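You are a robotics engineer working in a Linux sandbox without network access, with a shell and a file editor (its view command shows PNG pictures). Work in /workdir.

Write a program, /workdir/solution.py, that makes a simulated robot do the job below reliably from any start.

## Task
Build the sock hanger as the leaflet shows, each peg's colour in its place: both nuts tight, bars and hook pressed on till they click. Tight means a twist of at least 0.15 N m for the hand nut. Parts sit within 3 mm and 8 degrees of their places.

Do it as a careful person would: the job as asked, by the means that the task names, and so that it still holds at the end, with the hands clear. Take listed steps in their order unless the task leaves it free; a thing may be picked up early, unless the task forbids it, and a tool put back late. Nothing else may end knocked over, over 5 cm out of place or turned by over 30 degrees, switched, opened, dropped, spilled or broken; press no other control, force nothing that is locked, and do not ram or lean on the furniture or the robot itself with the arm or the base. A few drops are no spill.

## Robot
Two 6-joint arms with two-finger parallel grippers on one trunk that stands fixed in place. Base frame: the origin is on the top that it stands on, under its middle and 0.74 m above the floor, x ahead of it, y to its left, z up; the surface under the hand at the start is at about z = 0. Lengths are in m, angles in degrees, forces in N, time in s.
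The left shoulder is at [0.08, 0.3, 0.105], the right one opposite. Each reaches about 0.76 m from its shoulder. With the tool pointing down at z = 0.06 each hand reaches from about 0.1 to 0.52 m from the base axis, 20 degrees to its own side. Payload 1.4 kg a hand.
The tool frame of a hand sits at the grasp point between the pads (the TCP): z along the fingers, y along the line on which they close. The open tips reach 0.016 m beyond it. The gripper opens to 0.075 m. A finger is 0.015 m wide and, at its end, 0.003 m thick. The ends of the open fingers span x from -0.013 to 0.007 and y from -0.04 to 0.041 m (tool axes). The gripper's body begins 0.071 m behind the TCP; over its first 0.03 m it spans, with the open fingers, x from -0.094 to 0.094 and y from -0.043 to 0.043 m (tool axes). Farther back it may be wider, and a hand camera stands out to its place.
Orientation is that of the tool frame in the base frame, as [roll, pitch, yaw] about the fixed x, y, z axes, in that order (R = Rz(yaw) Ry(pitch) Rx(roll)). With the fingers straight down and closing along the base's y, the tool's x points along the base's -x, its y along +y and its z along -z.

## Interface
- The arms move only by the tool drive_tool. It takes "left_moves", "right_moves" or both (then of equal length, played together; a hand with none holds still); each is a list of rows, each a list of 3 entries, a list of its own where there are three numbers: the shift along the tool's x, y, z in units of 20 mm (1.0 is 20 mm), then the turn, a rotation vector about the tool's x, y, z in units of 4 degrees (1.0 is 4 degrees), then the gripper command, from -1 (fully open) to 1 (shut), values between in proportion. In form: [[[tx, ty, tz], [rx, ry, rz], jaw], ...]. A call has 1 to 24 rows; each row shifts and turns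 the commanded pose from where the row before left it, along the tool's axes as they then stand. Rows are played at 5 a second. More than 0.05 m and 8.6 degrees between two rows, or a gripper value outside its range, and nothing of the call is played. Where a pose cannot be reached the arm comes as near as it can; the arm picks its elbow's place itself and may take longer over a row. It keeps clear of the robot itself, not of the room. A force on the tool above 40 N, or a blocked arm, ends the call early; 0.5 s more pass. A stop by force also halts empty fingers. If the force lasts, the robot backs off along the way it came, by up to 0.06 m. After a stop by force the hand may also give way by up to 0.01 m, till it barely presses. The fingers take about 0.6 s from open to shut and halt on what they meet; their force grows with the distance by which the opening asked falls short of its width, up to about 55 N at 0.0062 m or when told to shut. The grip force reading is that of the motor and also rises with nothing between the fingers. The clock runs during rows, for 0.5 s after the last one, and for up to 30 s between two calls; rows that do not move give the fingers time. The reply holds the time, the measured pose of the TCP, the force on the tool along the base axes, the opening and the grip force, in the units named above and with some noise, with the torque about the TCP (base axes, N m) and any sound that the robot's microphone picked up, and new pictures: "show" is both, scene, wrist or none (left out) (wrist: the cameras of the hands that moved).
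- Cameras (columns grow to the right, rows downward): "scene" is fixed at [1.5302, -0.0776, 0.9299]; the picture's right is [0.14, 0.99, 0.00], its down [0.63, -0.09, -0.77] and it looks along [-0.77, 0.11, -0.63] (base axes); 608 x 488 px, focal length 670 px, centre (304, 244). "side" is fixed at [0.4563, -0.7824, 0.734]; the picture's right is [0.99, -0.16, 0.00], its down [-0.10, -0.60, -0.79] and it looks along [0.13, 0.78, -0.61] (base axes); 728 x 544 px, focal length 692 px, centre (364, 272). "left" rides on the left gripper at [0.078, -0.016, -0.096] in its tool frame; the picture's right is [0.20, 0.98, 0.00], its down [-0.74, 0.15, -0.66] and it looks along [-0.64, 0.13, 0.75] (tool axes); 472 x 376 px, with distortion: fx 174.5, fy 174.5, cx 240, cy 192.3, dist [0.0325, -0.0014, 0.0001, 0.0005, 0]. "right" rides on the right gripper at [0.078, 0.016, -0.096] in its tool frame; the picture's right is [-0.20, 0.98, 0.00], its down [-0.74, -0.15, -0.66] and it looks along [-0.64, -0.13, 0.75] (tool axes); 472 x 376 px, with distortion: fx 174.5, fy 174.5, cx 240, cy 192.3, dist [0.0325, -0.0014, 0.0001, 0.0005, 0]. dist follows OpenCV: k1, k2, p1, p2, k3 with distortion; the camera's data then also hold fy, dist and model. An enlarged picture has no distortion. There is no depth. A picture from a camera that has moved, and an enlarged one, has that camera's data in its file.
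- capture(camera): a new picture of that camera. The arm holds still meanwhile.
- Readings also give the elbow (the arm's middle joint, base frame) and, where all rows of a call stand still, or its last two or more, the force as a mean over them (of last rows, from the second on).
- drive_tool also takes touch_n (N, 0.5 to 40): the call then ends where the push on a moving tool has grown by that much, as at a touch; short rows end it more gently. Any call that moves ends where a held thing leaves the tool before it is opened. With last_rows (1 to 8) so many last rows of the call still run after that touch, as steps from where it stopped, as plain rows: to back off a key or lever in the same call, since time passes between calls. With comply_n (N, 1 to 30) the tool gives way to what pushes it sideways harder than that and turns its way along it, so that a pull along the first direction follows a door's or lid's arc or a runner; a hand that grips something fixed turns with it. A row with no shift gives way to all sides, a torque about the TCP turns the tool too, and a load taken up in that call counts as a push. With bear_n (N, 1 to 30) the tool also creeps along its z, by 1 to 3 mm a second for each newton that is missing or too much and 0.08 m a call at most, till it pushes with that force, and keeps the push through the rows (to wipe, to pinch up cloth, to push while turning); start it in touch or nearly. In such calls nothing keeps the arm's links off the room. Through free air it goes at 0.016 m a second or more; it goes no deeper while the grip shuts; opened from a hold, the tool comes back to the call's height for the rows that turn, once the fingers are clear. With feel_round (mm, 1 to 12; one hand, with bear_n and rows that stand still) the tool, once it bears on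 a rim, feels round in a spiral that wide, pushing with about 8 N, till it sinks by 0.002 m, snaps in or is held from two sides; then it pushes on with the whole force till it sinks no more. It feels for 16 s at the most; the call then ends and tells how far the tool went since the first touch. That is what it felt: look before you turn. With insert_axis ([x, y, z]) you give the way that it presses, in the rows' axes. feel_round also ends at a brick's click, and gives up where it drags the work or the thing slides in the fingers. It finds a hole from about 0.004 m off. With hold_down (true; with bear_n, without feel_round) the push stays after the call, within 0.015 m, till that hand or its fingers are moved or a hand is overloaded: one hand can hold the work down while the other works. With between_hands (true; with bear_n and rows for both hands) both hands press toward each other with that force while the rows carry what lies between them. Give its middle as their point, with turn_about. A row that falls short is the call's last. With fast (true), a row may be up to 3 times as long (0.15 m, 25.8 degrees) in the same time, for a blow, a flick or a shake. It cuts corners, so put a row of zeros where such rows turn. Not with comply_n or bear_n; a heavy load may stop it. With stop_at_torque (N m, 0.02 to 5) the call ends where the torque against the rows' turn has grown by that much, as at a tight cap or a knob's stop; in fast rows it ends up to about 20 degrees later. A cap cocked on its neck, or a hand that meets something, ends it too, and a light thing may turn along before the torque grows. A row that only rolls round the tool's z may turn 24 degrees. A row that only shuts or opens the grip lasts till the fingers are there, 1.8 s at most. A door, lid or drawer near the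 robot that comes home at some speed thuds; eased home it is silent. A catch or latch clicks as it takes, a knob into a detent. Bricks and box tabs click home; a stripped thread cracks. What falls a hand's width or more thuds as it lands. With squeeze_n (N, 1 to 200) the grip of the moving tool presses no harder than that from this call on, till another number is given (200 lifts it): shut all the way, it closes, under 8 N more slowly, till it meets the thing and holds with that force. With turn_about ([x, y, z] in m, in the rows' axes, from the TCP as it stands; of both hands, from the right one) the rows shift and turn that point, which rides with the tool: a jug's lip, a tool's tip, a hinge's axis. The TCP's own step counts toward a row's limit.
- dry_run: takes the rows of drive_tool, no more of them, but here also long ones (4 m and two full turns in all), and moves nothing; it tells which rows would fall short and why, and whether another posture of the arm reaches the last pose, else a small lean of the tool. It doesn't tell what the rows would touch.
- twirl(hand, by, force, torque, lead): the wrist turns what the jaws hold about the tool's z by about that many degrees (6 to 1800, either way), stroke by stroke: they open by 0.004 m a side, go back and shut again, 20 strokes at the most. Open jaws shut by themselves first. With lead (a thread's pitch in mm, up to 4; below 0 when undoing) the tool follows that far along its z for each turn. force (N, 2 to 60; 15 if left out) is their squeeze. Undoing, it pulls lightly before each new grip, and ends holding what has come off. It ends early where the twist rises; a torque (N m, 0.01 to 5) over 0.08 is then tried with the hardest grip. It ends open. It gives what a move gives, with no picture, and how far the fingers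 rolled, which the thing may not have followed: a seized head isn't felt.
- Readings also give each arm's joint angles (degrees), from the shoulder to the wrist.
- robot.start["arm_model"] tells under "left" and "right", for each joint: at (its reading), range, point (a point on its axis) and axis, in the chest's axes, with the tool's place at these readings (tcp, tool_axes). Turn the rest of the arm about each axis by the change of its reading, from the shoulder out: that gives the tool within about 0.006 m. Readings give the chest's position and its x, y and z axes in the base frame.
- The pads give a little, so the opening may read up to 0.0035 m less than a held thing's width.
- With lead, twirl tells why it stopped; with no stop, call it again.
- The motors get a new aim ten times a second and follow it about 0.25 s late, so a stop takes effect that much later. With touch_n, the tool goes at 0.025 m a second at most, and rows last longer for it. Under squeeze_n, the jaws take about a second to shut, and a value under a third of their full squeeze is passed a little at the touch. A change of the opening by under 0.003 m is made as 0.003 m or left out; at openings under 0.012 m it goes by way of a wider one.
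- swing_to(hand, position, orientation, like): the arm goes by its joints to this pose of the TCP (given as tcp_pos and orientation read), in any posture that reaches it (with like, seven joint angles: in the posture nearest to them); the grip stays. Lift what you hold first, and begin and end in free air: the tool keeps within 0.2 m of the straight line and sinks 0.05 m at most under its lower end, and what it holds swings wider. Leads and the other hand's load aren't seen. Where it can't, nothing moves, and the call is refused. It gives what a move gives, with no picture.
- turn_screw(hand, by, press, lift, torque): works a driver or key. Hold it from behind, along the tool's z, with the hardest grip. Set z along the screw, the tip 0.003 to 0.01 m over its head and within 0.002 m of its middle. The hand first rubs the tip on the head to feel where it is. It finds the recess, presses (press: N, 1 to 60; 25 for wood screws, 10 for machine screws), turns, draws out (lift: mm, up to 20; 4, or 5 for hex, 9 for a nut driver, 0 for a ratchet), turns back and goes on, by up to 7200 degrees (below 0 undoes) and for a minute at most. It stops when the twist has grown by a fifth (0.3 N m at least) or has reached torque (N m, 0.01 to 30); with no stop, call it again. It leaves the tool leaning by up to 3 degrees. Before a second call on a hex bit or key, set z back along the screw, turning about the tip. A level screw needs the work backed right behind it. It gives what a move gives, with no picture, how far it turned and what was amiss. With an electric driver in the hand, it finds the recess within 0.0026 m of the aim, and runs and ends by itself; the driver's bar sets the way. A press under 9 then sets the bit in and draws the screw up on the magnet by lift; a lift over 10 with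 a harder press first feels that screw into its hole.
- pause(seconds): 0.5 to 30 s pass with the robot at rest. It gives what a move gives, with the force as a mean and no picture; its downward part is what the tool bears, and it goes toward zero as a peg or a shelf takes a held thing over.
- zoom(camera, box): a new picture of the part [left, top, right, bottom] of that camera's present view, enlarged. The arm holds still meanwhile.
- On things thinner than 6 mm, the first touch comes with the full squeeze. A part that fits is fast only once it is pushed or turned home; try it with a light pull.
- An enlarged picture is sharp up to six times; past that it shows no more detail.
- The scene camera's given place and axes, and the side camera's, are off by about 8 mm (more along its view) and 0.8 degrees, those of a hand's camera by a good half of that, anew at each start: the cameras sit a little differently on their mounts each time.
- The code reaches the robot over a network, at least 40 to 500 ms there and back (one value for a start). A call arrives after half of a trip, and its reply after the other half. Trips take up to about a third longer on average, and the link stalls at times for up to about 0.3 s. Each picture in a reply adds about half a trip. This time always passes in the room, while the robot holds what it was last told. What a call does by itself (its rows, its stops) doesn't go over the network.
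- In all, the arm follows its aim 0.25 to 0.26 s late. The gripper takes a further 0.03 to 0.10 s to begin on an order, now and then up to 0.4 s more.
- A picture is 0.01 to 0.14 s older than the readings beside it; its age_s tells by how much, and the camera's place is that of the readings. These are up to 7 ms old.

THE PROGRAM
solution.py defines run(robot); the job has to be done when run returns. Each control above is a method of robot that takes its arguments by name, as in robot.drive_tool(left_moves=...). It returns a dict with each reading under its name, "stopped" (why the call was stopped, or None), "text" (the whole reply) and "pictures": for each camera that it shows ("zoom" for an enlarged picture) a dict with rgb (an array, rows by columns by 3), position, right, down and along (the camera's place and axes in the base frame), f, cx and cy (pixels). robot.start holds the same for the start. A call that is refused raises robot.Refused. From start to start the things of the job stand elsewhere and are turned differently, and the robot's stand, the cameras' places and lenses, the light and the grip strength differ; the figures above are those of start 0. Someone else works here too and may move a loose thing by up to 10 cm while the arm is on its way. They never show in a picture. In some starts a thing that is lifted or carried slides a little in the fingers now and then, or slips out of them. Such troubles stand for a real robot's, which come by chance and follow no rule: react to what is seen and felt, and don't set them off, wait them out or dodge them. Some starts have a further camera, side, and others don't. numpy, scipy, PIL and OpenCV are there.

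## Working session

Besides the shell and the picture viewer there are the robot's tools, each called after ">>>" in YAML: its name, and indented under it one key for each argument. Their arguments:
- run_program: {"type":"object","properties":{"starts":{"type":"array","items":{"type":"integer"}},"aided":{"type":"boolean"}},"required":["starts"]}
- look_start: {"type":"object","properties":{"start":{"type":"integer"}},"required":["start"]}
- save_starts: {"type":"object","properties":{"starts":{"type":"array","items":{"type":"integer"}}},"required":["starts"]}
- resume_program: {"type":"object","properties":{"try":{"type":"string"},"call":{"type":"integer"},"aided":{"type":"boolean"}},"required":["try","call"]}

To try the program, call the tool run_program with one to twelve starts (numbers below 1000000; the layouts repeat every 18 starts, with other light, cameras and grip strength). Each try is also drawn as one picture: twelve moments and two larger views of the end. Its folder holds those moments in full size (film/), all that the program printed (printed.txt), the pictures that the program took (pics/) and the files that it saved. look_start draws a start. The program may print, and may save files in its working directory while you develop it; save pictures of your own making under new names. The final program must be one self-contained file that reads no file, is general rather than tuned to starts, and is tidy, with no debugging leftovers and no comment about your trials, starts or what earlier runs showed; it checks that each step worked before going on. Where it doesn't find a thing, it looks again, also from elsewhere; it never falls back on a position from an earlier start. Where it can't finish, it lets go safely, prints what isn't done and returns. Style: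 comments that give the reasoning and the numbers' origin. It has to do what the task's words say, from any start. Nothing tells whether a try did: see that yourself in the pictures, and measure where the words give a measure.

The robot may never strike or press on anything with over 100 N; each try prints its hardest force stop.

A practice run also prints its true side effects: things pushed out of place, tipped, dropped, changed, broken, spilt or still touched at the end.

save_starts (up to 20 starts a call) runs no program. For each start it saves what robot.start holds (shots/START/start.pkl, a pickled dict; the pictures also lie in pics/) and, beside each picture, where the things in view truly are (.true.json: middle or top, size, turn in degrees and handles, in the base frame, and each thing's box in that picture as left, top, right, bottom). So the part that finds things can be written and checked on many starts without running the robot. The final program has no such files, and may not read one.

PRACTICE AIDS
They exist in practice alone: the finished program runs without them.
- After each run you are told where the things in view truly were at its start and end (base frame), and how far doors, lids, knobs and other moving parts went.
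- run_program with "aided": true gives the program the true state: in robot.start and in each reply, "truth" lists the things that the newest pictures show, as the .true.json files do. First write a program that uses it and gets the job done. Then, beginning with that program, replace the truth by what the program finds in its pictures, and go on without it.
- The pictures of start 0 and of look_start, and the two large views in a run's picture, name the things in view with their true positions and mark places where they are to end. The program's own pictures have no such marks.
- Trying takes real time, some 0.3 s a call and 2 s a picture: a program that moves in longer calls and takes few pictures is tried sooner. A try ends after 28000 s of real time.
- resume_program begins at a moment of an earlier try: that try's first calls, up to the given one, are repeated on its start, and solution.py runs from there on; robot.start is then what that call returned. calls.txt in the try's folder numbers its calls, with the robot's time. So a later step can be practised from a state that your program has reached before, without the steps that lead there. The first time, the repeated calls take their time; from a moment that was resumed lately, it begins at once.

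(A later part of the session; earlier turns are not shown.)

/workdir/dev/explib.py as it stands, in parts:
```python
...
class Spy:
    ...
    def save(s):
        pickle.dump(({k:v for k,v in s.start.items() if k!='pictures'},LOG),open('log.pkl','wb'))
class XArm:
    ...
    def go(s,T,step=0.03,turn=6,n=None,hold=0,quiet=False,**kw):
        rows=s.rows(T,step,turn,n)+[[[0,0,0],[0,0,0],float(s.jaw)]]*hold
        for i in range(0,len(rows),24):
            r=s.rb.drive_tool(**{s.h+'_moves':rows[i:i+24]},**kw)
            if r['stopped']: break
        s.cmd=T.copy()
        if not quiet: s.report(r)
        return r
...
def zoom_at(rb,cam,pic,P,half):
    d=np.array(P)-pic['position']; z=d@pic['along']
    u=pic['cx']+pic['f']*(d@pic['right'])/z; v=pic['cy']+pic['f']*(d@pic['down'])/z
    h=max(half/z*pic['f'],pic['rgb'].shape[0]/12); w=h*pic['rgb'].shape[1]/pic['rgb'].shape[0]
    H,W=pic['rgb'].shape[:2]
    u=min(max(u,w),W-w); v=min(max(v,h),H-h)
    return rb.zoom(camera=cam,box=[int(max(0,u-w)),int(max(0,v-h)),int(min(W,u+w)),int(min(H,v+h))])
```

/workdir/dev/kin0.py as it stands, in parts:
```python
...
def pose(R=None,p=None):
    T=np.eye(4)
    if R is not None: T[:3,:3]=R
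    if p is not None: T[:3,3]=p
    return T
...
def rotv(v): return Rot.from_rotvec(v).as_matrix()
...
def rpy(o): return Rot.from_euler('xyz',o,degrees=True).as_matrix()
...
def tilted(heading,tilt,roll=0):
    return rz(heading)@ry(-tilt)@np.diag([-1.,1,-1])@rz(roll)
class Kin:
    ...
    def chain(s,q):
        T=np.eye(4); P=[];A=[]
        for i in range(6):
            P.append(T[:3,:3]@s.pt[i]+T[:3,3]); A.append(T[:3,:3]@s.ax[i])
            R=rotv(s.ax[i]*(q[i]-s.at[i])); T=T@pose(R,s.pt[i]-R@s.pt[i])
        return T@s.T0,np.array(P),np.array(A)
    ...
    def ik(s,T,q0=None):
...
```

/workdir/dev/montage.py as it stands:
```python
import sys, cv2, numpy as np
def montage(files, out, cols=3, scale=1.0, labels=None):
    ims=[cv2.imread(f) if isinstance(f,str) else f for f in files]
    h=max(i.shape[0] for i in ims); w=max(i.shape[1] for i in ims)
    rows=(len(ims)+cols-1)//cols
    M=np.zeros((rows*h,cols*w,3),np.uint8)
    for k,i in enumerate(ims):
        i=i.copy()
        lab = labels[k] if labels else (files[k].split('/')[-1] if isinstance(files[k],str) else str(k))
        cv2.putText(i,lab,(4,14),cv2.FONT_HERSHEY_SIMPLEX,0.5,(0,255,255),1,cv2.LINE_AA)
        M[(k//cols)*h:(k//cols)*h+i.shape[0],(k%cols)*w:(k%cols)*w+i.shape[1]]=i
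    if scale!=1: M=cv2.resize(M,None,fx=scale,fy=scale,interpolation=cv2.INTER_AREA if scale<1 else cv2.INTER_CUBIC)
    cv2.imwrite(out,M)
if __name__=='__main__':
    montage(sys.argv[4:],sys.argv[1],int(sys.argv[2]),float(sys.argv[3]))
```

View /workdir/view/a.png

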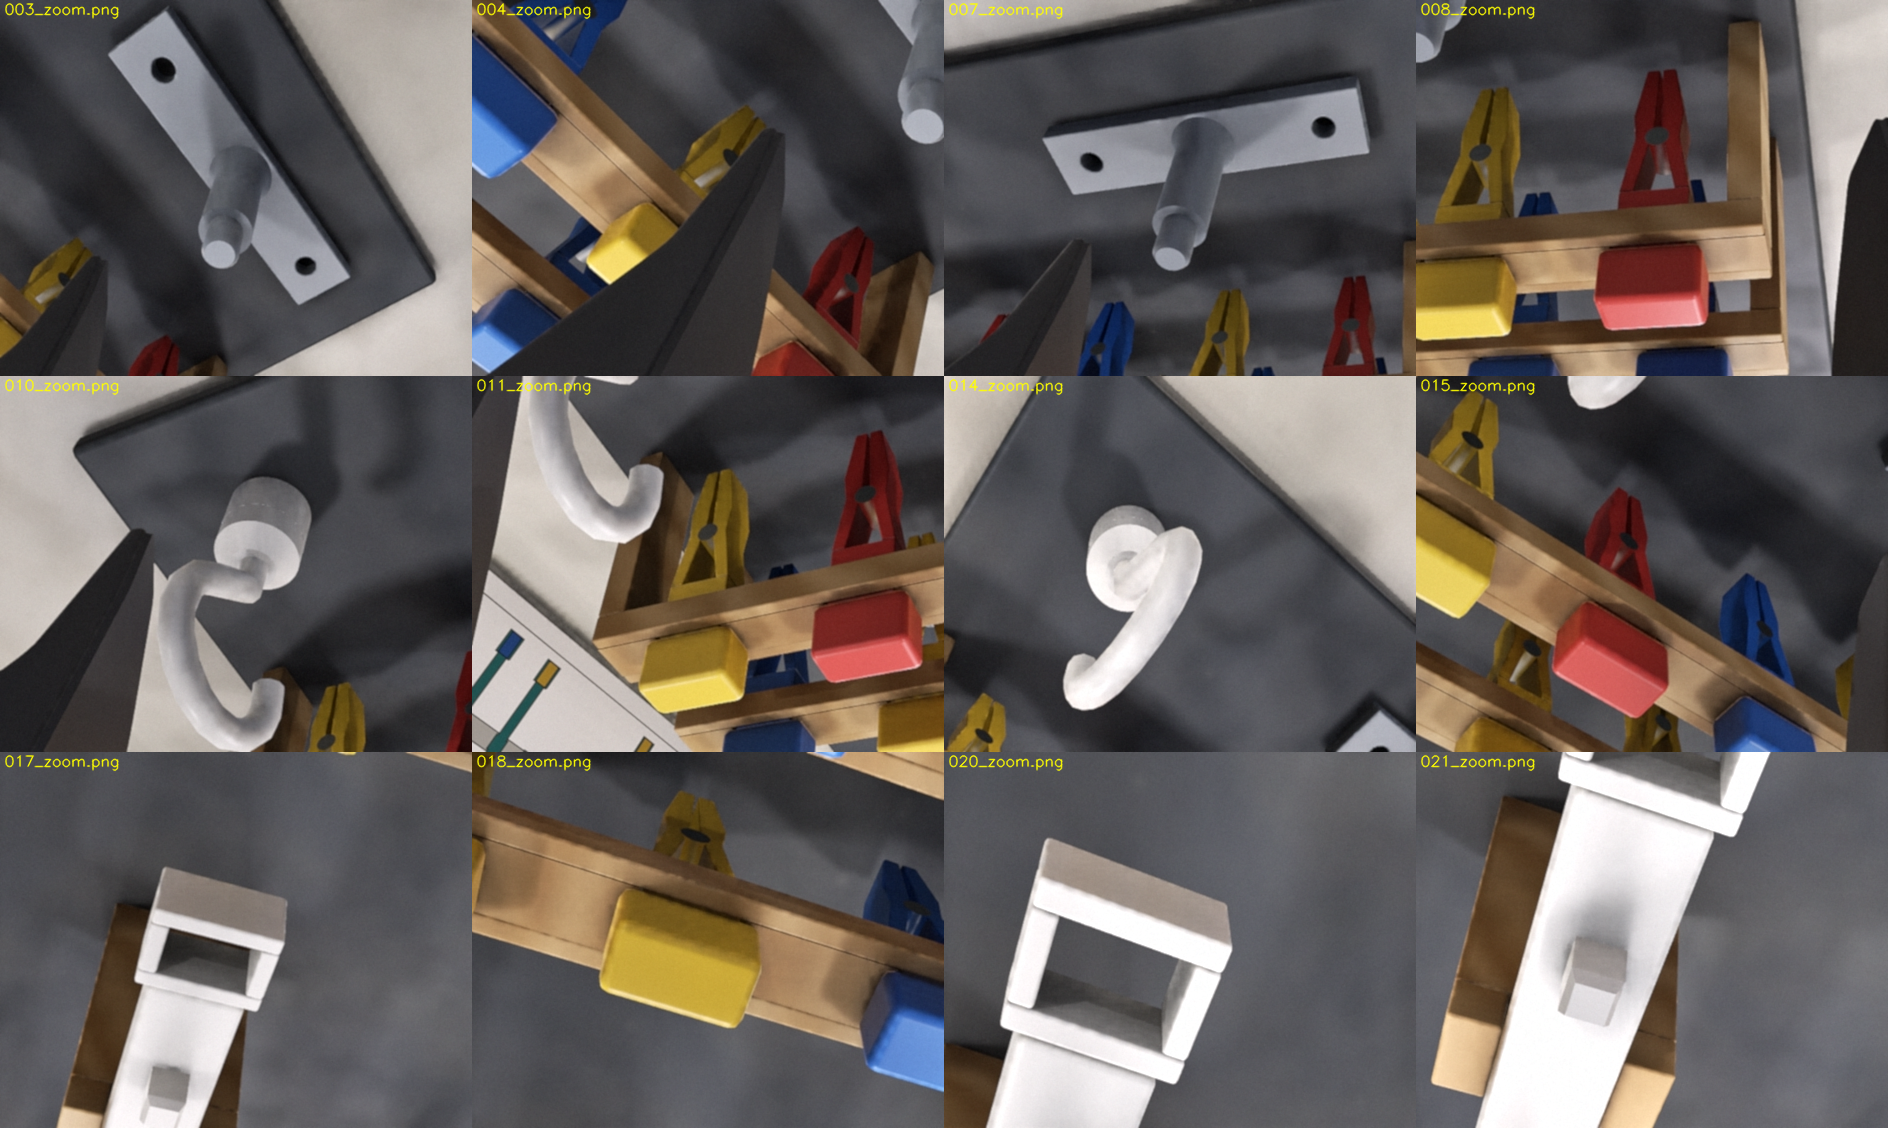

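View /workdir/view/b.png

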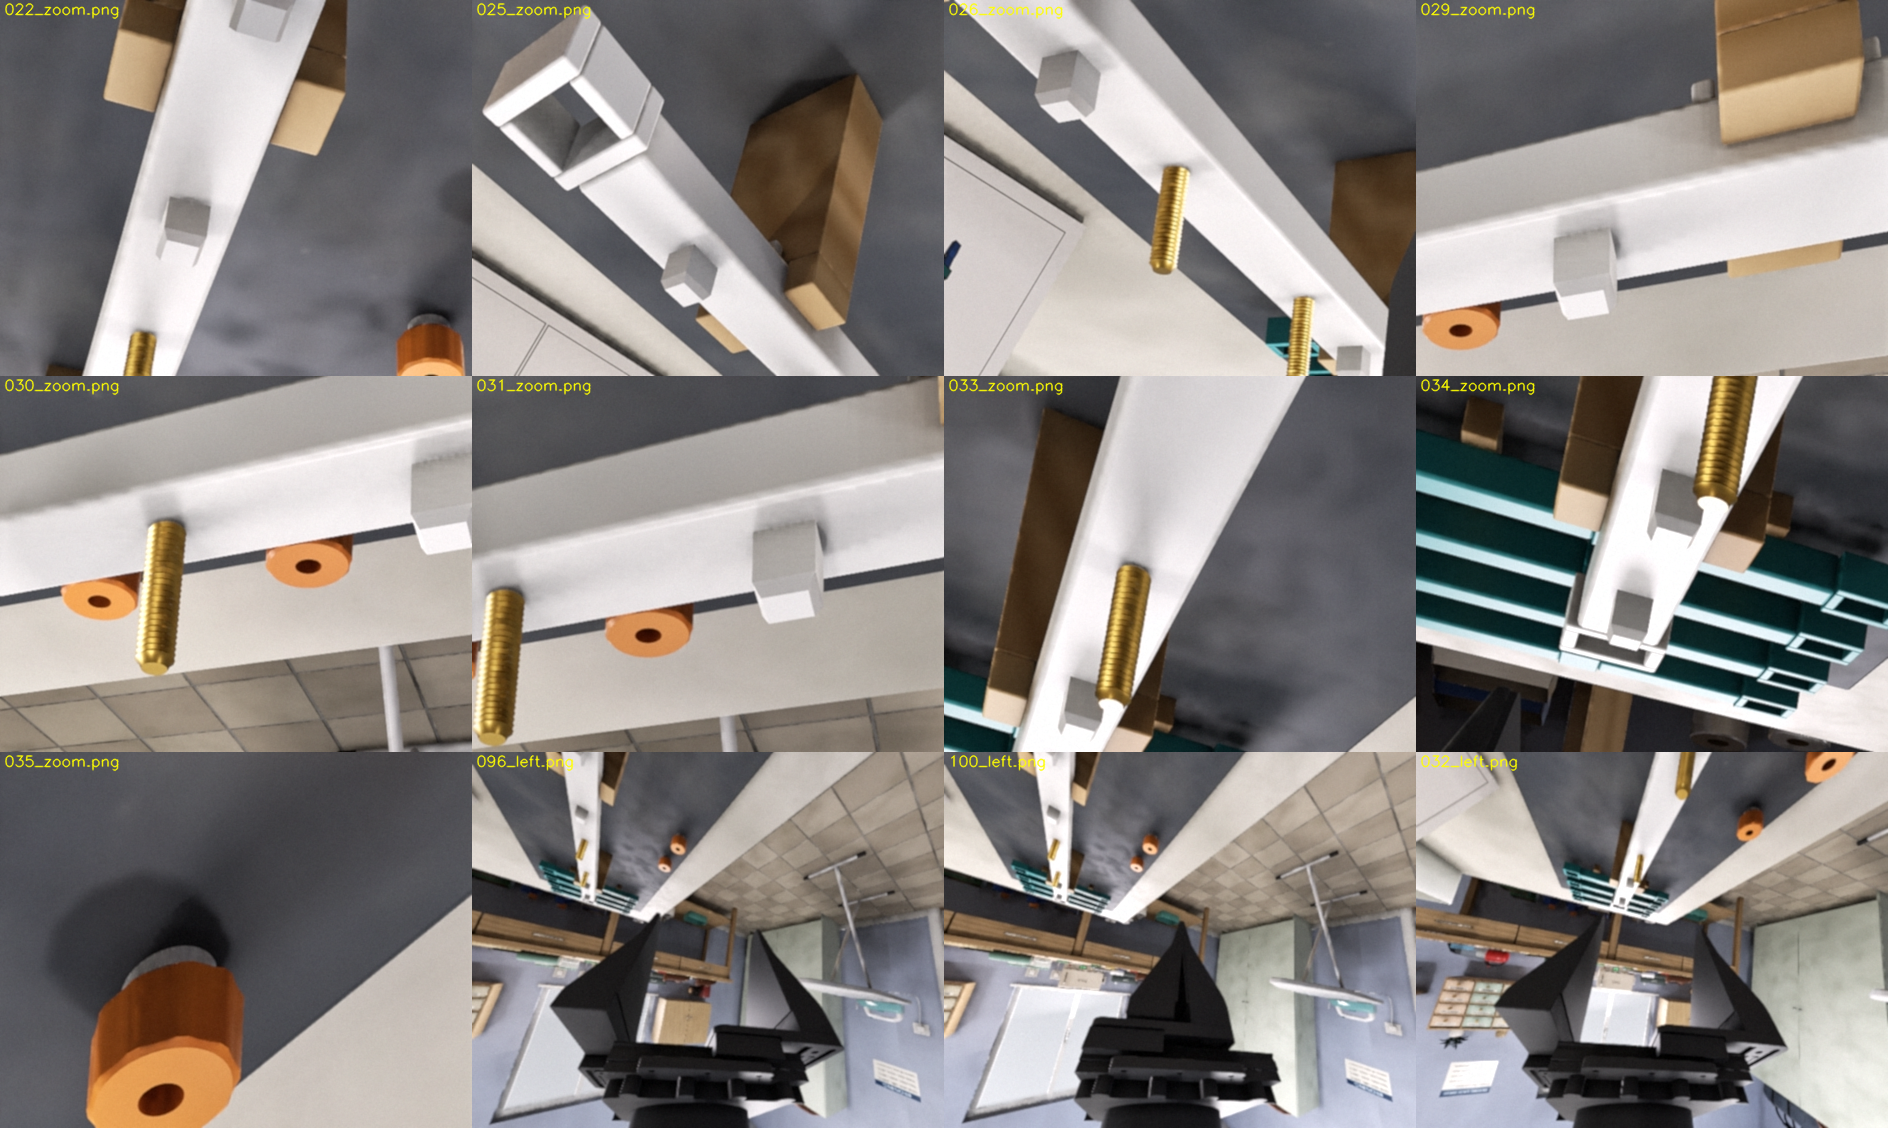

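```bash
cd /workdir
python3 - << 'EOF'
import sys; sys.path.insert(0,'dev')
from kin0 import *
st,LOG=pickle.load(open('runs/005_start2/log.pkl','rb'))
h='left';K=Kin(st,h); T=pose(rpy(st[h+'_orientation']),st[h+'_tcp_pos']); q=K.at; E=[];Tq=[]
for n,name,kw,r in LOG:
    if name=='drive_tool' and h+'_moves' in kw:
        for t,w,j in kw[h+'_moves']: T=T@pose(rotv(np.radians(4*np.array(w))),0.02*np.array(t))
        q,e=K.ik(T,q); m=np.radians(np.array(r[h+'_joint angles'])[[0,1,3,4,5,6]])
        F,P,A=K.chain(m); J=np.r_[np.cross(A,F[:3,3]-P).T,A.T]
        tau=J.T@np.r_[r[h+'_wrist_force'],r[h+'_wrist_torque']]
        E.append(np.degrees(m-q)); Tq.append(tau)
        if 30<n<50 or n>76: print(n,E[-1].round(1),tau.round(2))
E=np.radians(E);Tq=np.array(Tq)
for j in range(6):
    print(j,np.polyfit(E[:,j],Tq[:,j],1),np.corrcoef(E[:,j],Tq[:,j])[0,1])
print(LOG[80][3]['text']); print(LOG[96][3]['text'][:600])
EOF
```

```text
32 [ 0.2  0.3  0.7 -0.9  0.2  0.3] [-0.   -0.93 -2.15 -2.04  0.01 -0.04]
33 [ 0.2 -0.   1.3 -1.1  0.3  0.4] [-0.06 -0.6  -1.35 -1.27  0.05 -0.02]
34 [ 0.2 -0.3  1.9 -1.2  0.3  0.4] [ 0.47  0.93  1.29  1.   -0.13  0.08]
35 [ 0.3 -0.6  2.4 -1.4  0.4  0.5] [ 0.28  0.57  0.85  0.66 -0.1   0.08]
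36 [ 0.2 -0.8  1.1 -0.6  0.3  0.2] [-0.02  1.59  2.74  2.35  0.04  0.1 ]
37 [ 0.2 -1.2  1.3 -0.7  0.3  0.1] [ 0.41  1.7   2.75  2.33 -0.11  0.08]
38 [ 0.2 -1.2  0.9 -0.7  0.4  0.2] [ 0.32  0.64  1.12  1.   -0.08  0.07]
39 [ 0.2 -0.8  0.4 -0.5  0.4  0.1] [ 0.24  0.7   1.13  0.97 -0.06  0.08]
40 [ 0.  -0.5 -0.3 -0.1  0.3  0.1] [ 0.71 -0.57 -0.69 -0.51 -0.23  0.07]
41 [ 0.1 -0.1 -0.4  0.1  0.4  0. ] [ 0.09 -0.43 -0.87 -0.8  -0.03  0.03]
42 [-0.   0.2 -0.2  0.3  0.3 -0.1] [ 0.29 -0.93 -1.07 -0.72 -0.1   0.02]
43 [ 0.   0.5 -0.4  0.4  0.3 -0.1] [-0.28 -0.67 -1.28 -1.15  0.12 -0.03]
44 [-0.   0.6  0.5  0.2  0.2 -0.2] [-0.42 -0.46 -1.59 -1.62  0.16 -0.05]
45 [-0.   0.6  0.5  0.1  0.2 -0.2] [-0.2  -0.27 -1.14 -1.21  0.08 -0.04]
46 [-0.1  0.6  0.4  0.1  0.2 -0.3] [-0.29 -0.72 -1.6  -1.48  0.12 -0.03]
47 [-0.1  0.3  1.  -0.1  0.2 -0.2] [ 0.3   0.97  0.67  0.19 -0.07  0.04]
48 [-0.   0.   1.5 -0.3  0.2 -0.2] [ 0.51  0.74  0.88  0.61 -0.17  0.06]
49 [ 0.1  0.2  1.2 -0.1  0.3 -0.1] [ 0.12  0.64  0.69  0.44 -0.04  0.  ]
77 [-0.   0.1  0.   0.2  0.1 -0.3] [ 0.1  -0.52 -1.   -0.88 -0.01  0.03]
78 [-0.   0.2  0.1  0.4  0.1 -0.3] [-0.06 -0.6  -1.01 -0.85  0.06 -0.03]
79 [-0.   0.1  0.5  0.   0.1 -0.3] [-0.27 -0.22 -0.75 -0.77  0.13 -0.05]
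80 [-0.   0.   0.9 -0.3  0.1 -0.3] [ 0.12 -0.18 -0.15 -0.07 -0.04  0.02]
81 [-0.  -0.1  0.9 -0.3  0.1 -0.3] [-0.13 -0.06  0.02  0.06  0.06 -0.05]
82 [ 0.1  0.6 -0.3  0.6  0.2 -0.1] [-0.1   0.54  0.48  0.14  0.03 -0.03]
83 [-0.   0.6 -0.3  0.6  0.2 -0.1] [-0.01 -0.06 -0.82 -0.75  0.03 -0.03]
86 [-0.   0.4  0.1  0.2  0.1 -0.1] [ 0.14 -0.31 -0.74 -0.56 -0.03  0.01]
89 [-0.2  0.7 -0.4  0.6 -0.3  0.5] [ 0.17 -0.34 -1.17 -0.84 -0.03 -0.14]
92 [ 0.2  0.8 -0.4  0.5  0.3 -0.4] [ 0.21 -0.08  0.04  0.08 -0.08 -0.03]
93 [ 0.2  1.  -0.7  0.7  0.4 -0.1] [ 0.08  0.06 -0.74 -0.63  0.01  0.1 ]
96 [ 0.3 -0.8 -0.4  0.5  0.7  0.6] [-0.34 -1.48 -1.46 -0.71  0.1   0.03]
97 [ 0.1 -1.7 -0.7 -1.3  0.6  0.5] [ 0.13 -1.39 -1.24 -0.61 -0.02  0.05]
0 [27.385   0.0061] 0.3269461447945409
1 [-19.1295   0.0686] -0.31504741679460974
2 [60.5485 -0.4386] 0.6156721041296416
3 [-59.5832  -0.1677] -0.5221740042363293
4 [-6.746   0.0312] -0.2890880045606762
5 [7.0799 0.0103] 0.4694109462377364
time: 73.0
left_tcp_pos: [0.4998, 0.0217, 0.1655]
left_orientation: [179.7, 34.4, 144.8]
left_wrist_force: [-0.1, 0.4, 0.1]
left_mean force: [0.46, -0.07, -0.16]
left_wrist_torque: [0.03, -0.01, -0.02]
left_grip_width: 0.075
left_grasp_force: 0.0
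left_joint angles: [32.1, 37.1, 0.0, 49.8, 58.7, 88.5, -2.6]
left_elbow: [0.212, 0.2051, 0.315]
right_tcp_pos: [0.294, -0.3748, 0.1255]
right_orientation: [179.4, -0.5, 179.6]
right_wrist_force: [-0.6, 0.1, -0.7]
right_mean force: [0.26, -0.05, -0.03]
right_wrist_torque: [0.0, 0.0, 0.05]
right_grip_width: 0.075
right_grasp_force: 0.0
right_joint angles: [-15.4, 4.1, 0.0, 100.4, 76.2, 89.5, -15.0]
right_elbow: [0.0969, -0.31, 0.368]
left joints allow a turn about the tool's z of: [120.0, -120.0]
chest position: [-0.0, -0.0, 0.1051]
chest axes: [[1.0, 0.0, 0.0], [0.0, 1.0, 0.0], [0.0, 0.0, 1.0]]
time: 97.4
left_tcp_pos: [0.5515, 0.22, 0.1843]
left_orientation: [-163.1, 88.6, -172.6]
left_wrist_force: [-0.3, -0.3, 3.1]
left_wrist_torque: [-0.01, 0.12, 0.04]
left_grip_width: 0.075
left_grasp_force: 0.1
left_joint angles: [9.0, 5.4, 0.0, 130.3, -44.4, 89.5, 0.4]
left_elbow: [0.1041, 0.293, 0.3681]
right_tcp_pos: [0.294, -0.3748, 0.1255]
right_orientation: [179.4, -0.5, 179.6]
right_wrist_force: [0.0, -0.4, -1.0]
right_wrist_torque: [-0.03, 0.0, 0.04]
right_grip_width: 0.075
right_grasp_force: 0.1
right_joint angles: [-15.4, 4.1, 0.0, 100.4, 76.2, 89.5, -15.0]
right_elbow: [0.0969, -0.31,
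```

```bash
cd /workdir; mkdir -p src; cat > src/10_math.py << 'EOF'
import math

import cv2
import numpy as np
from scipy.spatial.transform import Rotation

MM = 0.001
DEG = math.pi / 180
UP = np.array([0.0, 0.0, 1.0])


# ---------------------------------------------------------------- poses

def pose(rot=None, pos=None):
    out = np.eye(4)
    if rot is not None:
        out[:3, :3] = rot
    if pos is not None:
        out[:3, 3] = pos
    return out


def shift(x=0.0, y=0.0, z=0.0):
    return pose(pos=(x, y, z))


def inv(T):
    return pose(T[:3, :3].T, -T[:3, :3].T @ T[:3, 3])


def apply(T, points):
    return np.asarray(points, float) @ T[:3, :3].T + T[:3, 3]


def rot_exp(vector):
    return cv2.Rodrigues(np.asarray(vector, float))[0]


def rot_log(rot):
    return Rotation.from_matrix(rot).as_rotvec()


def rot_x(angle):
    return rot_exp((angle, 0, 0))


def rot_y(angle):
    return rot_exp((0, angle, 0))


def rot_z(angle):
    return rot_exp((0, 0, angle))


def step_pose(T, step):
    """T shifted by step[:3] and turned by step[3:], both along its own axes."""
    return T @ pose(rot_exp(step[3:]), step[:3])


def pose_step(A, B):
    """The step that step_pose needs to get from A to B."""
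    D = inv(A) @ B
    return np.r_[D[:3, 3], rot_log(D[:3, :3])]


def blend(A, B, part):
    return step_pose(A, part * pose_step(A, B))


def yaw_of(T):
    return math.atan2(T[1, 0], T[0, 0])


def lean_of(T):
    return math.acos(min(1.0, T[2, 2]))


def wrap(angle, period=2 * math.pi):
    return (angle + period / 2) % period - period / 2


def unit(vectors):
    return vectors / np.maximum(np.linalg.norm(vectors, axis=-1, keepdims=True), 1e-12)


def spread(shift_mm, turn_deg):
    """Covariance of a pose from standard deviations (one number, or one per axis)."""
    return np.diag(np.r_[np.broadcast_to(shift_mm, 3) * MM, np.broadcast_to(turn_deg, 3) * DEG] ** 2)

EOF
cat > src/20_shape.py << 'EOF'

# ---------------------------------------------------------------- shapes

# Surface colours as the cameras show them in even light (RGB).
PAINT = {'mat': (68, 68, 76), 'table': (195, 192, 184), 'white': (215, 215, 218),
         'teal': (45, 145, 145), 'wood': (165, 122, 72), 'orange': (210, 112, 40),
         'brass': (170, 135, 40), 'grey': (120, 125, 138), 'blue': (40, 95, 190),
         'yellow': (195, 168, 40), 'red': (180, 42, 46), 'black': (26, 26, 27),
         'steel': (105, 105, 108), 'hole': (35, 25, 20), 'paper': (205, 203, 200)}
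PAINTS = list(PAINT)


class Solid:
    """A convex piece between two like polygons, with its edges rounded by `r`.
    `lines` says which edges are looked for in pictures: all, the outline or none."""

    def __init__(self, low, high, paint, r=0.0, lines='all'):
        low, high = np.asarray(low, float), np.asarray(high, float)
        n, nxt = len(low), np.roll(np.arange(len(low)), -1)
        self.corners = np.r_[low, high]
        middle = self.corners.mean(0)
        normals = unit(np.r_[np.cross(high[nxt] - low, high - low[nxt]),
                             [np.cross(ring - middle, ring[nxt] - middle).sum(0) for ring in (low, high)]])
        centres = np.r_[(low + low[nxt] + high + high[nxt]) / 4, [low.mean(0), high.mean(0)]]
        normals *= np.sign(np.sum(normals * (centres - middle), 1))[:, None]
        self.planes = np.c_[normals, (self.corners @ normals.T).max(0) + r]
        sides = normals[:n]
        self.a, self.b = np.r_[low, high, low[nxt]], np.r_[low[nxt], high[nxt], high[nxt]]
        self.n1 = np.r_[sides, sides, sides]
        self.n2 = np.r_[np.tile(normals[n], (n, 1)), np.tile(normals[n + 1], (n, 1)), sides[nxt]]
        self.ball = np.r_[middle, np.linalg.norm(self.corners - middle, axis=1).max() + r]
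        self.paint, self.r, self.lines = PAINTS.index(paint), r, lines


def oblong(x, y, z):
    return [(x[0], y[0], z), (x[1], y[0], z), (x[1], y[1], z), (x[0], y[1], z)]


def about(middle, width):
    return middle - width / 2, middle + width / 2


def box(x, y, z, paint, r=0.0, lines='all'):
    """A box over the given ranges (mm)."""
    x, y, z = (np.array([min(span) + r, max(span) - r]) * MM for span in (x, y, z))
    return Solid(oblong(x, y, z[0]), oblong(x, y, z[1]), paint, r * MM, lines)


def taper(x0, y0, z0, x1, y1, z1, paint, lines='all'):
    """A piece that runs from one oblong to another (mm)."""
    return Solid(np.array(oblong(x0, y0, z0)) * MM, np.array(oblong(x1, y1, z1)) * MM, paint, 0.0, lines)


def rod(a, b, radius, paint, end_radius=None, sides=20, lines='all'):
    """A round piece from point a to point b (mm)."""
    a, b = np.array(a, float), np.array(b, float)
    axis = unit(b - a)
    e1 = unit(np.cross(axis, (0.0, 1.0, 0.0) if abs(axis[1]) < 0.9 else (1.0, 0.0, 0.0)))
    angles = np.arange(sides) * 2 * math.pi / sides
    ring = np.outer(np.cos(angles), e1) + np.outer(np.sin(angles), np.cross(axis, e1))
    ring *= 2 / (1 + math.cos(math.pi / sides))
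    return Solid((a + radius * ring) * MM, (b + (end_radius or radius) * ring) * MM, paint, 0.0, lines)


class Shape:
    """Solids gathered into arrays, for casting rays, measuring gaps and drawing edges."""

    def __init__(self, solids):
        self.solids = solids
        most = max(len(s.planes) for s in solids)
        self.planes = np.array([s.planes[np.arange(most) % len(s.planes)] for s in solids])
        self.balls = np.array([s.ball for s in solids])
        self.paints = np.array([s.paint for s in solids])
        self.a, self.b, self.n1, self.n2 = (np.concatenate([getattr(s, key) for s in solids])
                                            for key in ('a', 'b', 'n1', 'n2'))
        self.owner = np.concatenate([np.full(len(s.a), i) for i, s in enumerate(solids)])
        self.r = np.array([s.r for s in solids])[self.owner]
        lines = np.array([s.lines for s in solids])[self.owner]
        self.drawn = lines != 'none'
        self.sharp = (lines == 'all') & (np.sum(self.n1 * self.n2, 1) < math.cos(35 * DEG))
        self.corners = np.concatenate([s.corners for s in solids])

    def cast(self, origin, rays, skip=None):
        """Distance to, and paint of, the first solid on each unit ray (inf and -1 for none)."""
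        to_ball = self.balls[:, :3] - origin
        along = rays @ to_ball.T
        near = (np.sum(to_ball ** 2, 1) - along ** 2 < self.balls[:, 3] ** 2) & (along > -self.balls[:, 3])
        if skip is not None:
            near[np.arange(len(rays)), skip] = False
        ray, solid = np.nonzero(near)
        room = (self.planes[:, :, 3] - self.planes[:, :, :3] @ origin)[solid]
        rate = np.einsum('kpi,ki->kp', self.planes[solid, :, :3], rays[ray])
        at = room / np.where(np.abs(rate) < 1e-9, 1e-9, rate)
        enter = np.where(rate <= -1e-9, at, -np.inf).max(1)
        hit = (enter < np.where(rate > -1e-9, at, np.inf).min(1)) & (enter > 0)
        order = np.argsort(-enter[hit])
        distance, paint = np.full(len(rays), np.inf), np.full(len(rays), -1)
        distance[ray[hit][order]] = enter[hit][order]
        paint[ray[hit][order]] = self.paints[solid[hit][order]]
        return distance, paint

    def gap(self, points, reach=0.05):
        """Distance of each point from the shape, somewhat short near corners; `reach` at most."""
        near = np.sum((points[:, None] - self.balls[:, :3]) ** 2, 2) < (self.balls[:, 3] + reach) ** 2
        point, solid = np.nonzero(near)
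        out = np.full(len(points), reach)
        planes = self.planes[solid]
        np.minimum.at(out, point, (np.einsum('kpi,ki->kp', planes[:, :, :3], points[point]) - planes[:, :, 3]).max(1))
        return out

EOF
cat > src/30_vision.py << 'EOF'

# ---------------------------------------------------------------- fitting shapes to pictures

class Frame:
    """A pose that is known only so well (cov), perhaps riding on another frame."""

    def __init__(self, T, cov=None, parent=None, shape=None, name=''):
        self.T, self.cov, self.parent, self.shape, self.name = T, cov, parent, shape, name

    def world(self):
        return self.T if self.parent is None else self.parent.world() @ self.T

    def chain(self):
        return [self] + (self.parent.chain() if self.parent else [])


def colour_features(rgb):
    """Log brightness and two chroma values; shading changes only the first."""
    rgb = np.asarray(rgb, np.float32) + 14  # the offset keeps the grain of dark areas small
    total = rgb.sum(-1)
    return np.stack([0.5 * np.log(total), 2.2 * (rgb[..., 0] - rgb[..., 2]) / total,
                     1.3 * (2 * rgb[..., 1] - rgb[..., 0] - rgb[..., 2]) / total], -1)


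PAINT_FEATURES = colour_features(list(PAINT.values()))


def camera_pose(picture):
    axes = np.array([picture['right'], picture['down'], picture['along']], float).T
    return pose(Rotation.from_matrix(axes).as_matrix(), picture['position'])


class View:
    """A picture without distortion, and the frame of the camera that took it."""

    def __init__(self, picture, eye):
        self.rgb, self.eye = np.asarray(picture['rgb']), eye
        self.f, self.centre = picture['f'], np.array([picture['cx'], picture['cy']]) - 0.5
        self.size = np.array(self.rgb.shape[1::-1])
        self.blurred = {}

    def features(self, blur):
        if blur not in self.blurred:
            self.blurred[blur] = colour_features(cv2.GaussianBlur(self.rgb.astype(np.float32), (0, 0), blur))
        return self.blurred[blur]

    def pixels(self, points):
        local = apply(inv(self.eye.world()), points)
        return self.centre + self.f * local[..., :2] / np.maximum(local[..., 2:], 1e-3)

    def rays(self, pixels):
        flat = (np.asarray(pixels, float) - self.centre) / self.f
        return unit(np.concatenate([flat, np.ones_like(flat[..., :1])], -1)) @ self.eye.world()[:3, :3].T

    def on_level(self, pixels, height):
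        rays, origin = self.rays(pixels), self.eye.world()[:3, 3]
        return origin + rays * (height - origin[2]) / rays[..., 2:]


def first_hits(bodies, origin, rays, own=None, skip=None):
    distance, paint = np.full(len(rays), np.inf), np.full(len(rays), -1)
    for body in bodies:
        back = inv(body.world())
        d, p = body.shape.cast(apply(back, origin), rays @ back[:3, :3].T, skip if body is own else None)
        paint, distance = np.where(d < distance, p, paint), np.minimum(d, distance)
    return distance, paint


class Outline:
    """Points along those edges of a body that a view should show, with the colour step
    that is to be expected across each."""

    def __init__(self, view, body, scene, spacing):
        self.view, self.body = view, body
        shape, to_body = body.shape, inv(body.world()) @ view.eye.world()
        eye, to_cam = to_body[:3, 3], inv(to_body)
        sight = (shape.a + shape.b) / 2 - eye
        front1, front2 = np.sum(shape.n1 * sight, 1) < 0, np.sum(shape.n2 * sight, 1) < 0
        edges = np.nonzero(shape.drawn & ((front1 != front2) | (front1 & shape.sharp)))[0]
        a, b = apply(to_cam, shape.a[edges]), apply(to_cam, shape.b[edges])

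        # Cut the edges to the field of view, then space the points evenly in the picture.
        low, high = (4 - view.centre) / view.f, (view.size - 5 - view.centre) / view.f
        walls = np.array([[1, 0, -low[0]], [-1, 0, high[0]], [0, 1, -low[1]], [0, -1, high[1]], [0, 0, 1]]).T
        room_a, room_b = (p @ walls - [0, 0, 0, 0, 0.015] for p in (a, b))
        cut = room_a / np.where(room_a == room_b, 1e-12, room_a - room_b)
        t0, t1 = np.where(room_a < 0, cut, 0).max(1), np.where(room_b < 0, cut, 1).min(1)
        keep = (t0 < t1) & ~((room_a < 0) & (room_b < 0)).any(1)
        edges, a, b, t0, t1 = edges[keep], a[keep], b[keep], t0[keep], t1[keep]
        a, b = a + t0[:, None] * (b - a), a + t1[:, None] * (b - a)
        length = view.f * np.linalg.norm(a[:, :2] / a[:, 2:] - b[:, :2] / b[:, 2:], axis=1)
        count = np.floor(length / spacing + (edges * 0.618) % 1).astype(int)
        which = np.repeat(np.arange(len(edges)), count)
        s = (np.arange(len(which)) - np.repeat(np.cumsum(count) - count, count) + 0.5) / count[which]
        s = s * a[which, 2] / (s * a[which, 2] + (1 - s) * b[which, 2])
        edge, t = edges[which], t0[which] + s * (t1 - t0)[which]

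        # A rounded edge shows where the line of sight grazes it; a crease shows at its crest.
        run = shape.b[edge] - shape.a[edge]
        core = shape.a[edge] + t[:, None] * run
        crest = unit(shape.n1[edge] + shape.n2[edge])
        out = unit(np.cross(run, core - eye))
        out *= np.where(np.sum(out * crest, 1) < 0, -1, 1)[:, None]
        rim = (front1 != front2)[edge]
        bulge = np.where(rim[:, None], out, crest)
        local = core + shape.r[edge, None] * bulge
        sight = (local - eye) @ body.world()[:3, :3].T
        distance = np.linalg.norm(sight, axis=1)
        behind, paint = first_hits(scene, view.eye.world()[:3, 3], unit(sight), body, shape.owner[edge])
        own = shape.paints[shape.owner[edge]]
        slack = 0.8 * MM + 1.5 * shape.r[edge]
        seen = (behind > distance - slack) & ~((behind < distance + slack) & (paint == own))

        # Shading can reverse a small step in brightness, but hardly a large one, nor one in hue.
        step = np.where((rim & (paint >= 0))[:, None], PAINT_FEATURES[paint] - PAINT_FEATURES[own], 0)
        step[:, 1:] = np.where((rim & (paint < 0))[:, None], -PAINT_FEATURES[own, 1:], step[:, 1:])
        hued = np.linalg.norm(step[:, 1:], axis=1) > 0.3
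        step[:, 0] *= np.where(hued, 0.2, np.abs(step[:, 0]) > 0.3)
        step[~hued, 1:] = 0
        self.step = unit(step)[seen]
        self.plain = (rim & (paint != own))[seen]
        self.local, self.edge, self.t, self.bulge = local[seen], edge[seen], t[seen], bulge[seen]
        normal = (out @ to_cam[:3, :3].T)[seen]
        self.normal = unit(normal[:, :2])
        self.start = view.pixels(apply(body.world(), self.local))

    def offsets(self):
        """How far each point lies outside the place where it was drawn (pixels)."""
        return np.sum((self.view.pixels(apply(self.body.world(), self.local)) - self.start) * self.normal, 1)

    def gradient(self):
        """The change of the offsets as the points move along the base axes."""
        eye = self.view.eye.world()
        cam = apply(inv(eye) @ self.body.world(), self.local)
        rate = np.c_[self.normal, -np.sum(self.normal * cam[:, :2], 1) / cam[:, 2]] * self.view.f / cam[:, 2:]
        return rate @ eye[:3, :3].T

    def jacobian(self, free):
        points, rate = apply(self.body.world(), self.local), self.gradient()
        out = np.zeros((len(points), 6 * len(free)))
        for i, frame in enumerate(free):
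            sign = (frame in self.body.chain()) - (frame in self.view.eye.chain())
            if sign:
                T = frame.world()
                out[:, 6 * i:6 * i + 6] = sign * np.c_[rate @ T[:3, :3], np.cross(points - T[:3, 3], rate) @ T[:3, :3]]
        return out

    def profile(self, steps, pitch, blur):
        """How much the picture looks like each point's edge, at `steps` places to either side."""
        along = np.arange(-steps - 1, steps + 2) * pitch
        total = 0
        for aside in (-1.5, 0.0, 1.5):
            at = (self.start + aside * pitch * self.normal[:, ::-1] * (1, -1))[:, None] + along[:, None] * self.normal[:, None]
            total = total + cv2.remap(self.view.features(blur), at.astype(np.float32), None, cv2.INTER_LINEAR,
                                      borderMode=cv2.BORDER_REPLICATE)
        slope = (total[:, 2:] - total[:, :-2]) * (blur + 0.7) / (6 * pitch)
        size = np.linalg.norm(slope, axis=2)
        agree = np.einsum('nsk,nk->ns', slope, self.step)
        known = self.step.any(1)[:, None]
        return np.where(known, np.clip(agree, 0, None) * 0.6 + 0.4 * size * (agree > 0), 0.6 * size)


def edge_score(strength):
    return strength / (strength + 0.04)  # a slope of 0.04 is a faint edge, some four times the grain


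def edge_peaks(strength, pitch, most=4):
    """Places (pixels) and strengths of the best few edges in each profile."""
    mid, before, after = strength[:, 1:-1], strength[:, :-2], strength[:, 2:]
    peak = np.where((mid > before) & (mid >= after) & (mid > 0.012), mid, 0)
    best = np.argsort(-peak, 1)[:, :most]
    mid, before, after, peak = (np.take_along_axis(v, best, 1) for v in (mid, before, after, peak))
    fine = 0.5 * (before - after) / np.minimum(before - 2 * mid + after, -1e-9)
    return (best + 1 - strength.shape[1] // 2 + np.clip(fine, -0.5, 0.5)) * pitch, peak


class Fit:
    """Moves the free frames, within their uncertainty, till the bodies' edges lie on edges
    in the views. `scene` is all that can hide them or lie behind them."""

    NOISE = 1.2  # pixels; more than an edge's scatter, since neighbouring points err alike

    def __init__(self, views, bodies, scene, free):
        self.views, self.bodies, self.scene, self.free = views, bodies, scene, free
        self.priors = [frame.T.copy() for frame in free]
        self.prior_cov = np.zeros((6 * len(free),) * 2)
        for i, frame in enumerate(free):
            self.prior_cov[6 * i:6 * i + 6, 6 * i:6 * i + 6] = frame.cov
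        self.prior_info = np.linalg.inv(self.prior_cov)
        self.cov, self.outlines, self.matched = self.prior_cov, [], {}
        self.random = np.random.default_rng(0)

    def draw(self, spacing):
        drawn = [Outline(view, body, self.scene, spacing) for view in self.views for body in self.bodies]
        self.outlines = [o for o in drawn if len(o.local)]
        return bool(self.outlines)

    def strayed(self):
        return np.concatenate([pose_step(prior, frame.T) for prior, frame in zip(self.priors, self.free)])

    def move(self, step):
        for i, frame in enumerate(self.free):
            frame.T = step_pose(frame.T, step[6 * i:6 * i + 6])

    def jacobian(self):
        return np.concatenate([o.jacobian(self.free) for o in self.outlines])

    def search(self, scale):
        """Tries many poses at random and closes in on the best; this gets past wrong edges
        that would trap the refinement. Returns how widely it looked (pixels)."""
        if not self.draw(9):
            return 0.0
        J, cov = self.jacobian(), self.prior_cov * scale ** 2
        width = float(np.clip(3 * np.percentile(np.sqrt(np.sum(J @ cov * J, 1)), 80), 4, 90))
        pitch = max(1.0, width / 24)
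        steps = int(width / pitch) + 2
        strength = np.concatenate([o.profile(steps, pitch, round(max(1.0, 0.7 * pitch), 1)) for o in self.outlines])
        some = self.random.permutation(len(J))[:500]
        J, score = (J[some] / pitch).astype(np.float32), edge_score(strength[some]).astype(np.float32)
        score -= score.mean(1, keepdims=True)
        score[:, [0, -1]] = 0
        mean, strayed, rows = np.zeros(len(cov)), self.strayed(), np.arange(len(J)) * score.shape[1]
        for soften in (3.0, 2.2, 1.6, 1.2, 0.9, 0.6, 0.4):
            soft = cv2.GaussianBlur(score, (2 * int(3 * soften) + 3, 1), soften).ravel()
            trials = mean + self.random.standard_normal((1200, len(cov))) @ np.linalg.cholesky(cov).T
            at = np.clip(trials.astype(np.float32) @ J.T + steps + 0.5, 0, 2 * steps).astype(np.int32)
            far = np.sum((trials + strayed) @ self.prior_info * (trials + strayed), 1)
            best = trials[np.argsort(0.1 * far - soft[at + rows].sum(1))[:40]]
            mean, cov = best[:15].mean(0), 1.2 * np.cov(best.T) + 0.08 * cov
        self.move(mean)
        return width

    def refine(self, widths):
        """Least squares on the nearest likely edges, with an ever narrower idea of near."""
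        if not self.draw(6):
            return
        steps = int(2.5 * widths[0]) + 2
        place, strength = edge_peaks(np.concatenate([o.profile(steps, 1.0, 0.9) for o in self.outlines]), 1.0)
        merit = edge_score(strength) * np.sqrt(strength / np.maximum(strength[:, :1], 1e-9))
        rows = np.arange(len(place))
        for width in widths:
            J = self.jacobian()
            miss = place - np.concatenate([o.offsets() for o in self.outlines])[:, None]
            likely = merit * np.exp(-0.5 * (miss / width) ** 2)
            pick = likely.argmax(1)
            miss, weight = miss[rows, pick], likely[rows, pick] / self.NOISE ** 2
            self.cov = np.linalg.inv(J.T * weight @ J + self.prior_info)
            self.move(self.cov @ (J.T @ (weight * miss) - self.prior_info @ self.strayed()))
        self.miss, self.weight = miss, weight
        found = np.split((np.abs(miss) < 1.5) & (strength[rows, pick] > 0.02),
                         np.cumsum([len(o.local) for o in self.outlines])[:-1])
        self.matched = {(o.view, o.body): hit[o.plain] for o, hit in zip(self.outlines, found)}

    def solve(self, search=True):
        scale = 1.0
        while search and self.search(scale) > 14 and scale > 0.05:
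            scale *= 0.35
        self.refine((4, 3, 2.5, 2))
        self.refine((2, 1.5, 1.2, 1, 1))
        return self

    def support(self, body=None, view=None):
        """Which share of the expected outline was found, and how many points that is of."""
        hits = [hit for (v, b), hit in self.matched.items() if body in (None, b) and view in (None, v)]
        hits = np.concatenate(hits) if hits else np.zeros(0)
        return (float(hits.mean()) if len(hits) else 0.0), len(hits)

    def cov_of(self, frame):
        i = 6 * self.free.index(frame)
        return self.cov[i:i + 6, i:i + 6]

    def undo(self):
        for frame, prior in zip(self.free, self.priors):
            frame.T = prior.copy()

EOF
python3 - << 'EOF'
import sys,cv2; sys.path.insert(0,'/workdir/dev')
from montage import montage
a=cv2.imread('/workdir/runs/001_start0/pics/006_zoom.png')[215:405,280:460]
b=cv2.imread('/workdir/runs/005_start2/pics/008_zoom.png')[50:340,150:330]
c=cv2.imread('/workdir/runs/001_start0/pics/009_zoom.png')[225:435,60:200]
d=cv2.imread('/workdir/runs/001_start0/pics/009_zoom.png')[205:435,320:500]
montage([cv2.resize(x,None,fx=s,fy=s,interpolation=cv2.INTER_CUBIC) for x,s in ((a,2.6),(b,2.2),(c,3),(d,2.6))],'/workdir/view/a.png',4)
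EOF
```

```text
(no output)
```

View /workdir/view/a.png

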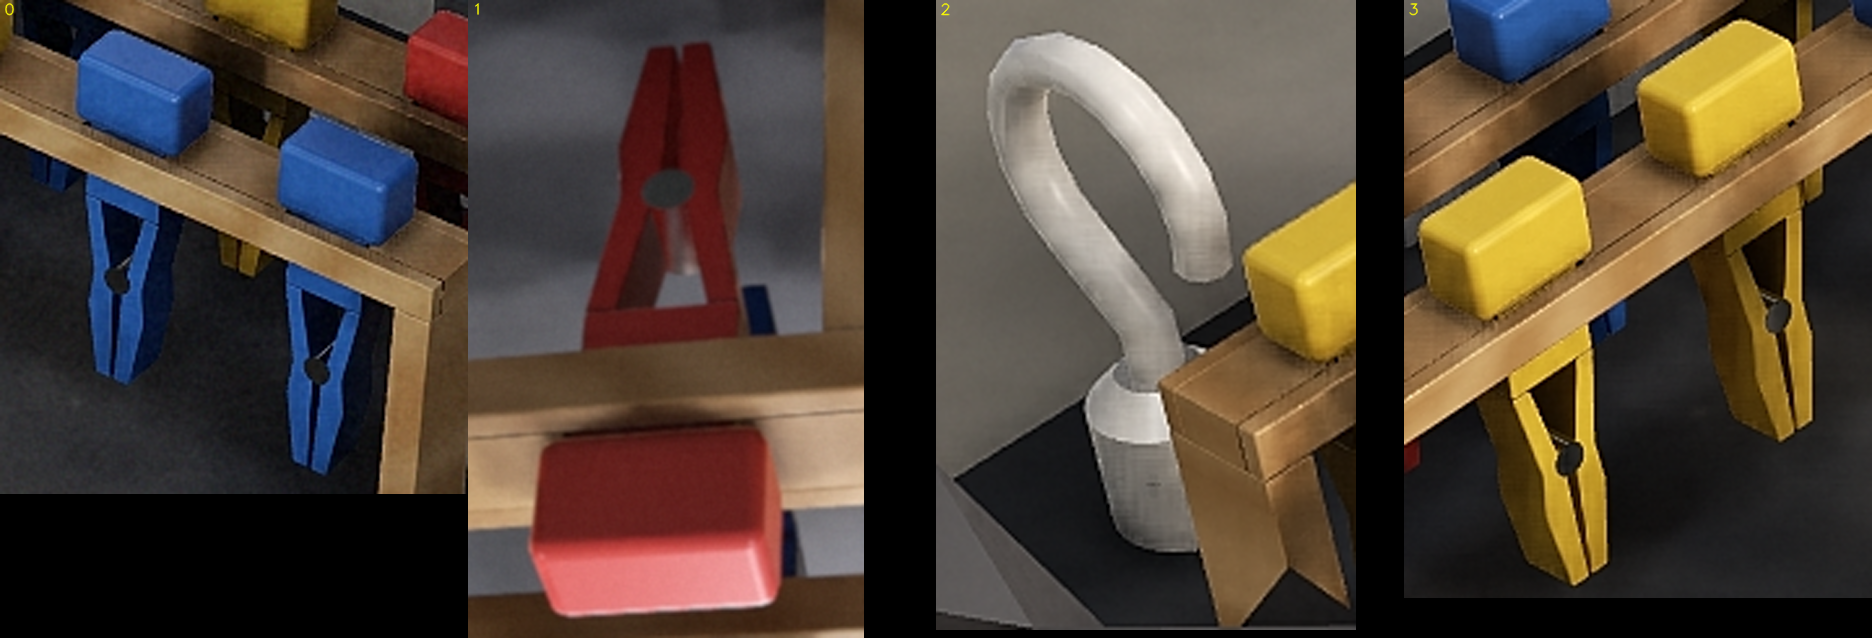

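```bash
cd /workdir; cat > dev/e4.py << 'EOF'
def run(robot):
    rb=Spy(robot); L=XArm(rb,'left')
    L.go(pose(tilted(30,20),[0.30,0.45,0.2]))
    for cam in ('scene','side'):
        pic=rb.start['pictures'][cam]
        for P,h in (((.29,.12,.05),.07),((.37,.22,.05),.07),((.218,.175,.045),.05),((.44,.07,.06),.07),((.55,.02,.06),.075),((.6,-.09,.06),.07),((.72,-.21,.02),.11),((.3,-.15,.13),.24)):
            zoom_at(rb,cam,pic,P,h)
    rb.save()
EOF
cat dev/kin0.py dev/explib.py dev/e4.py > solution.py
```

```text
(no output)
```

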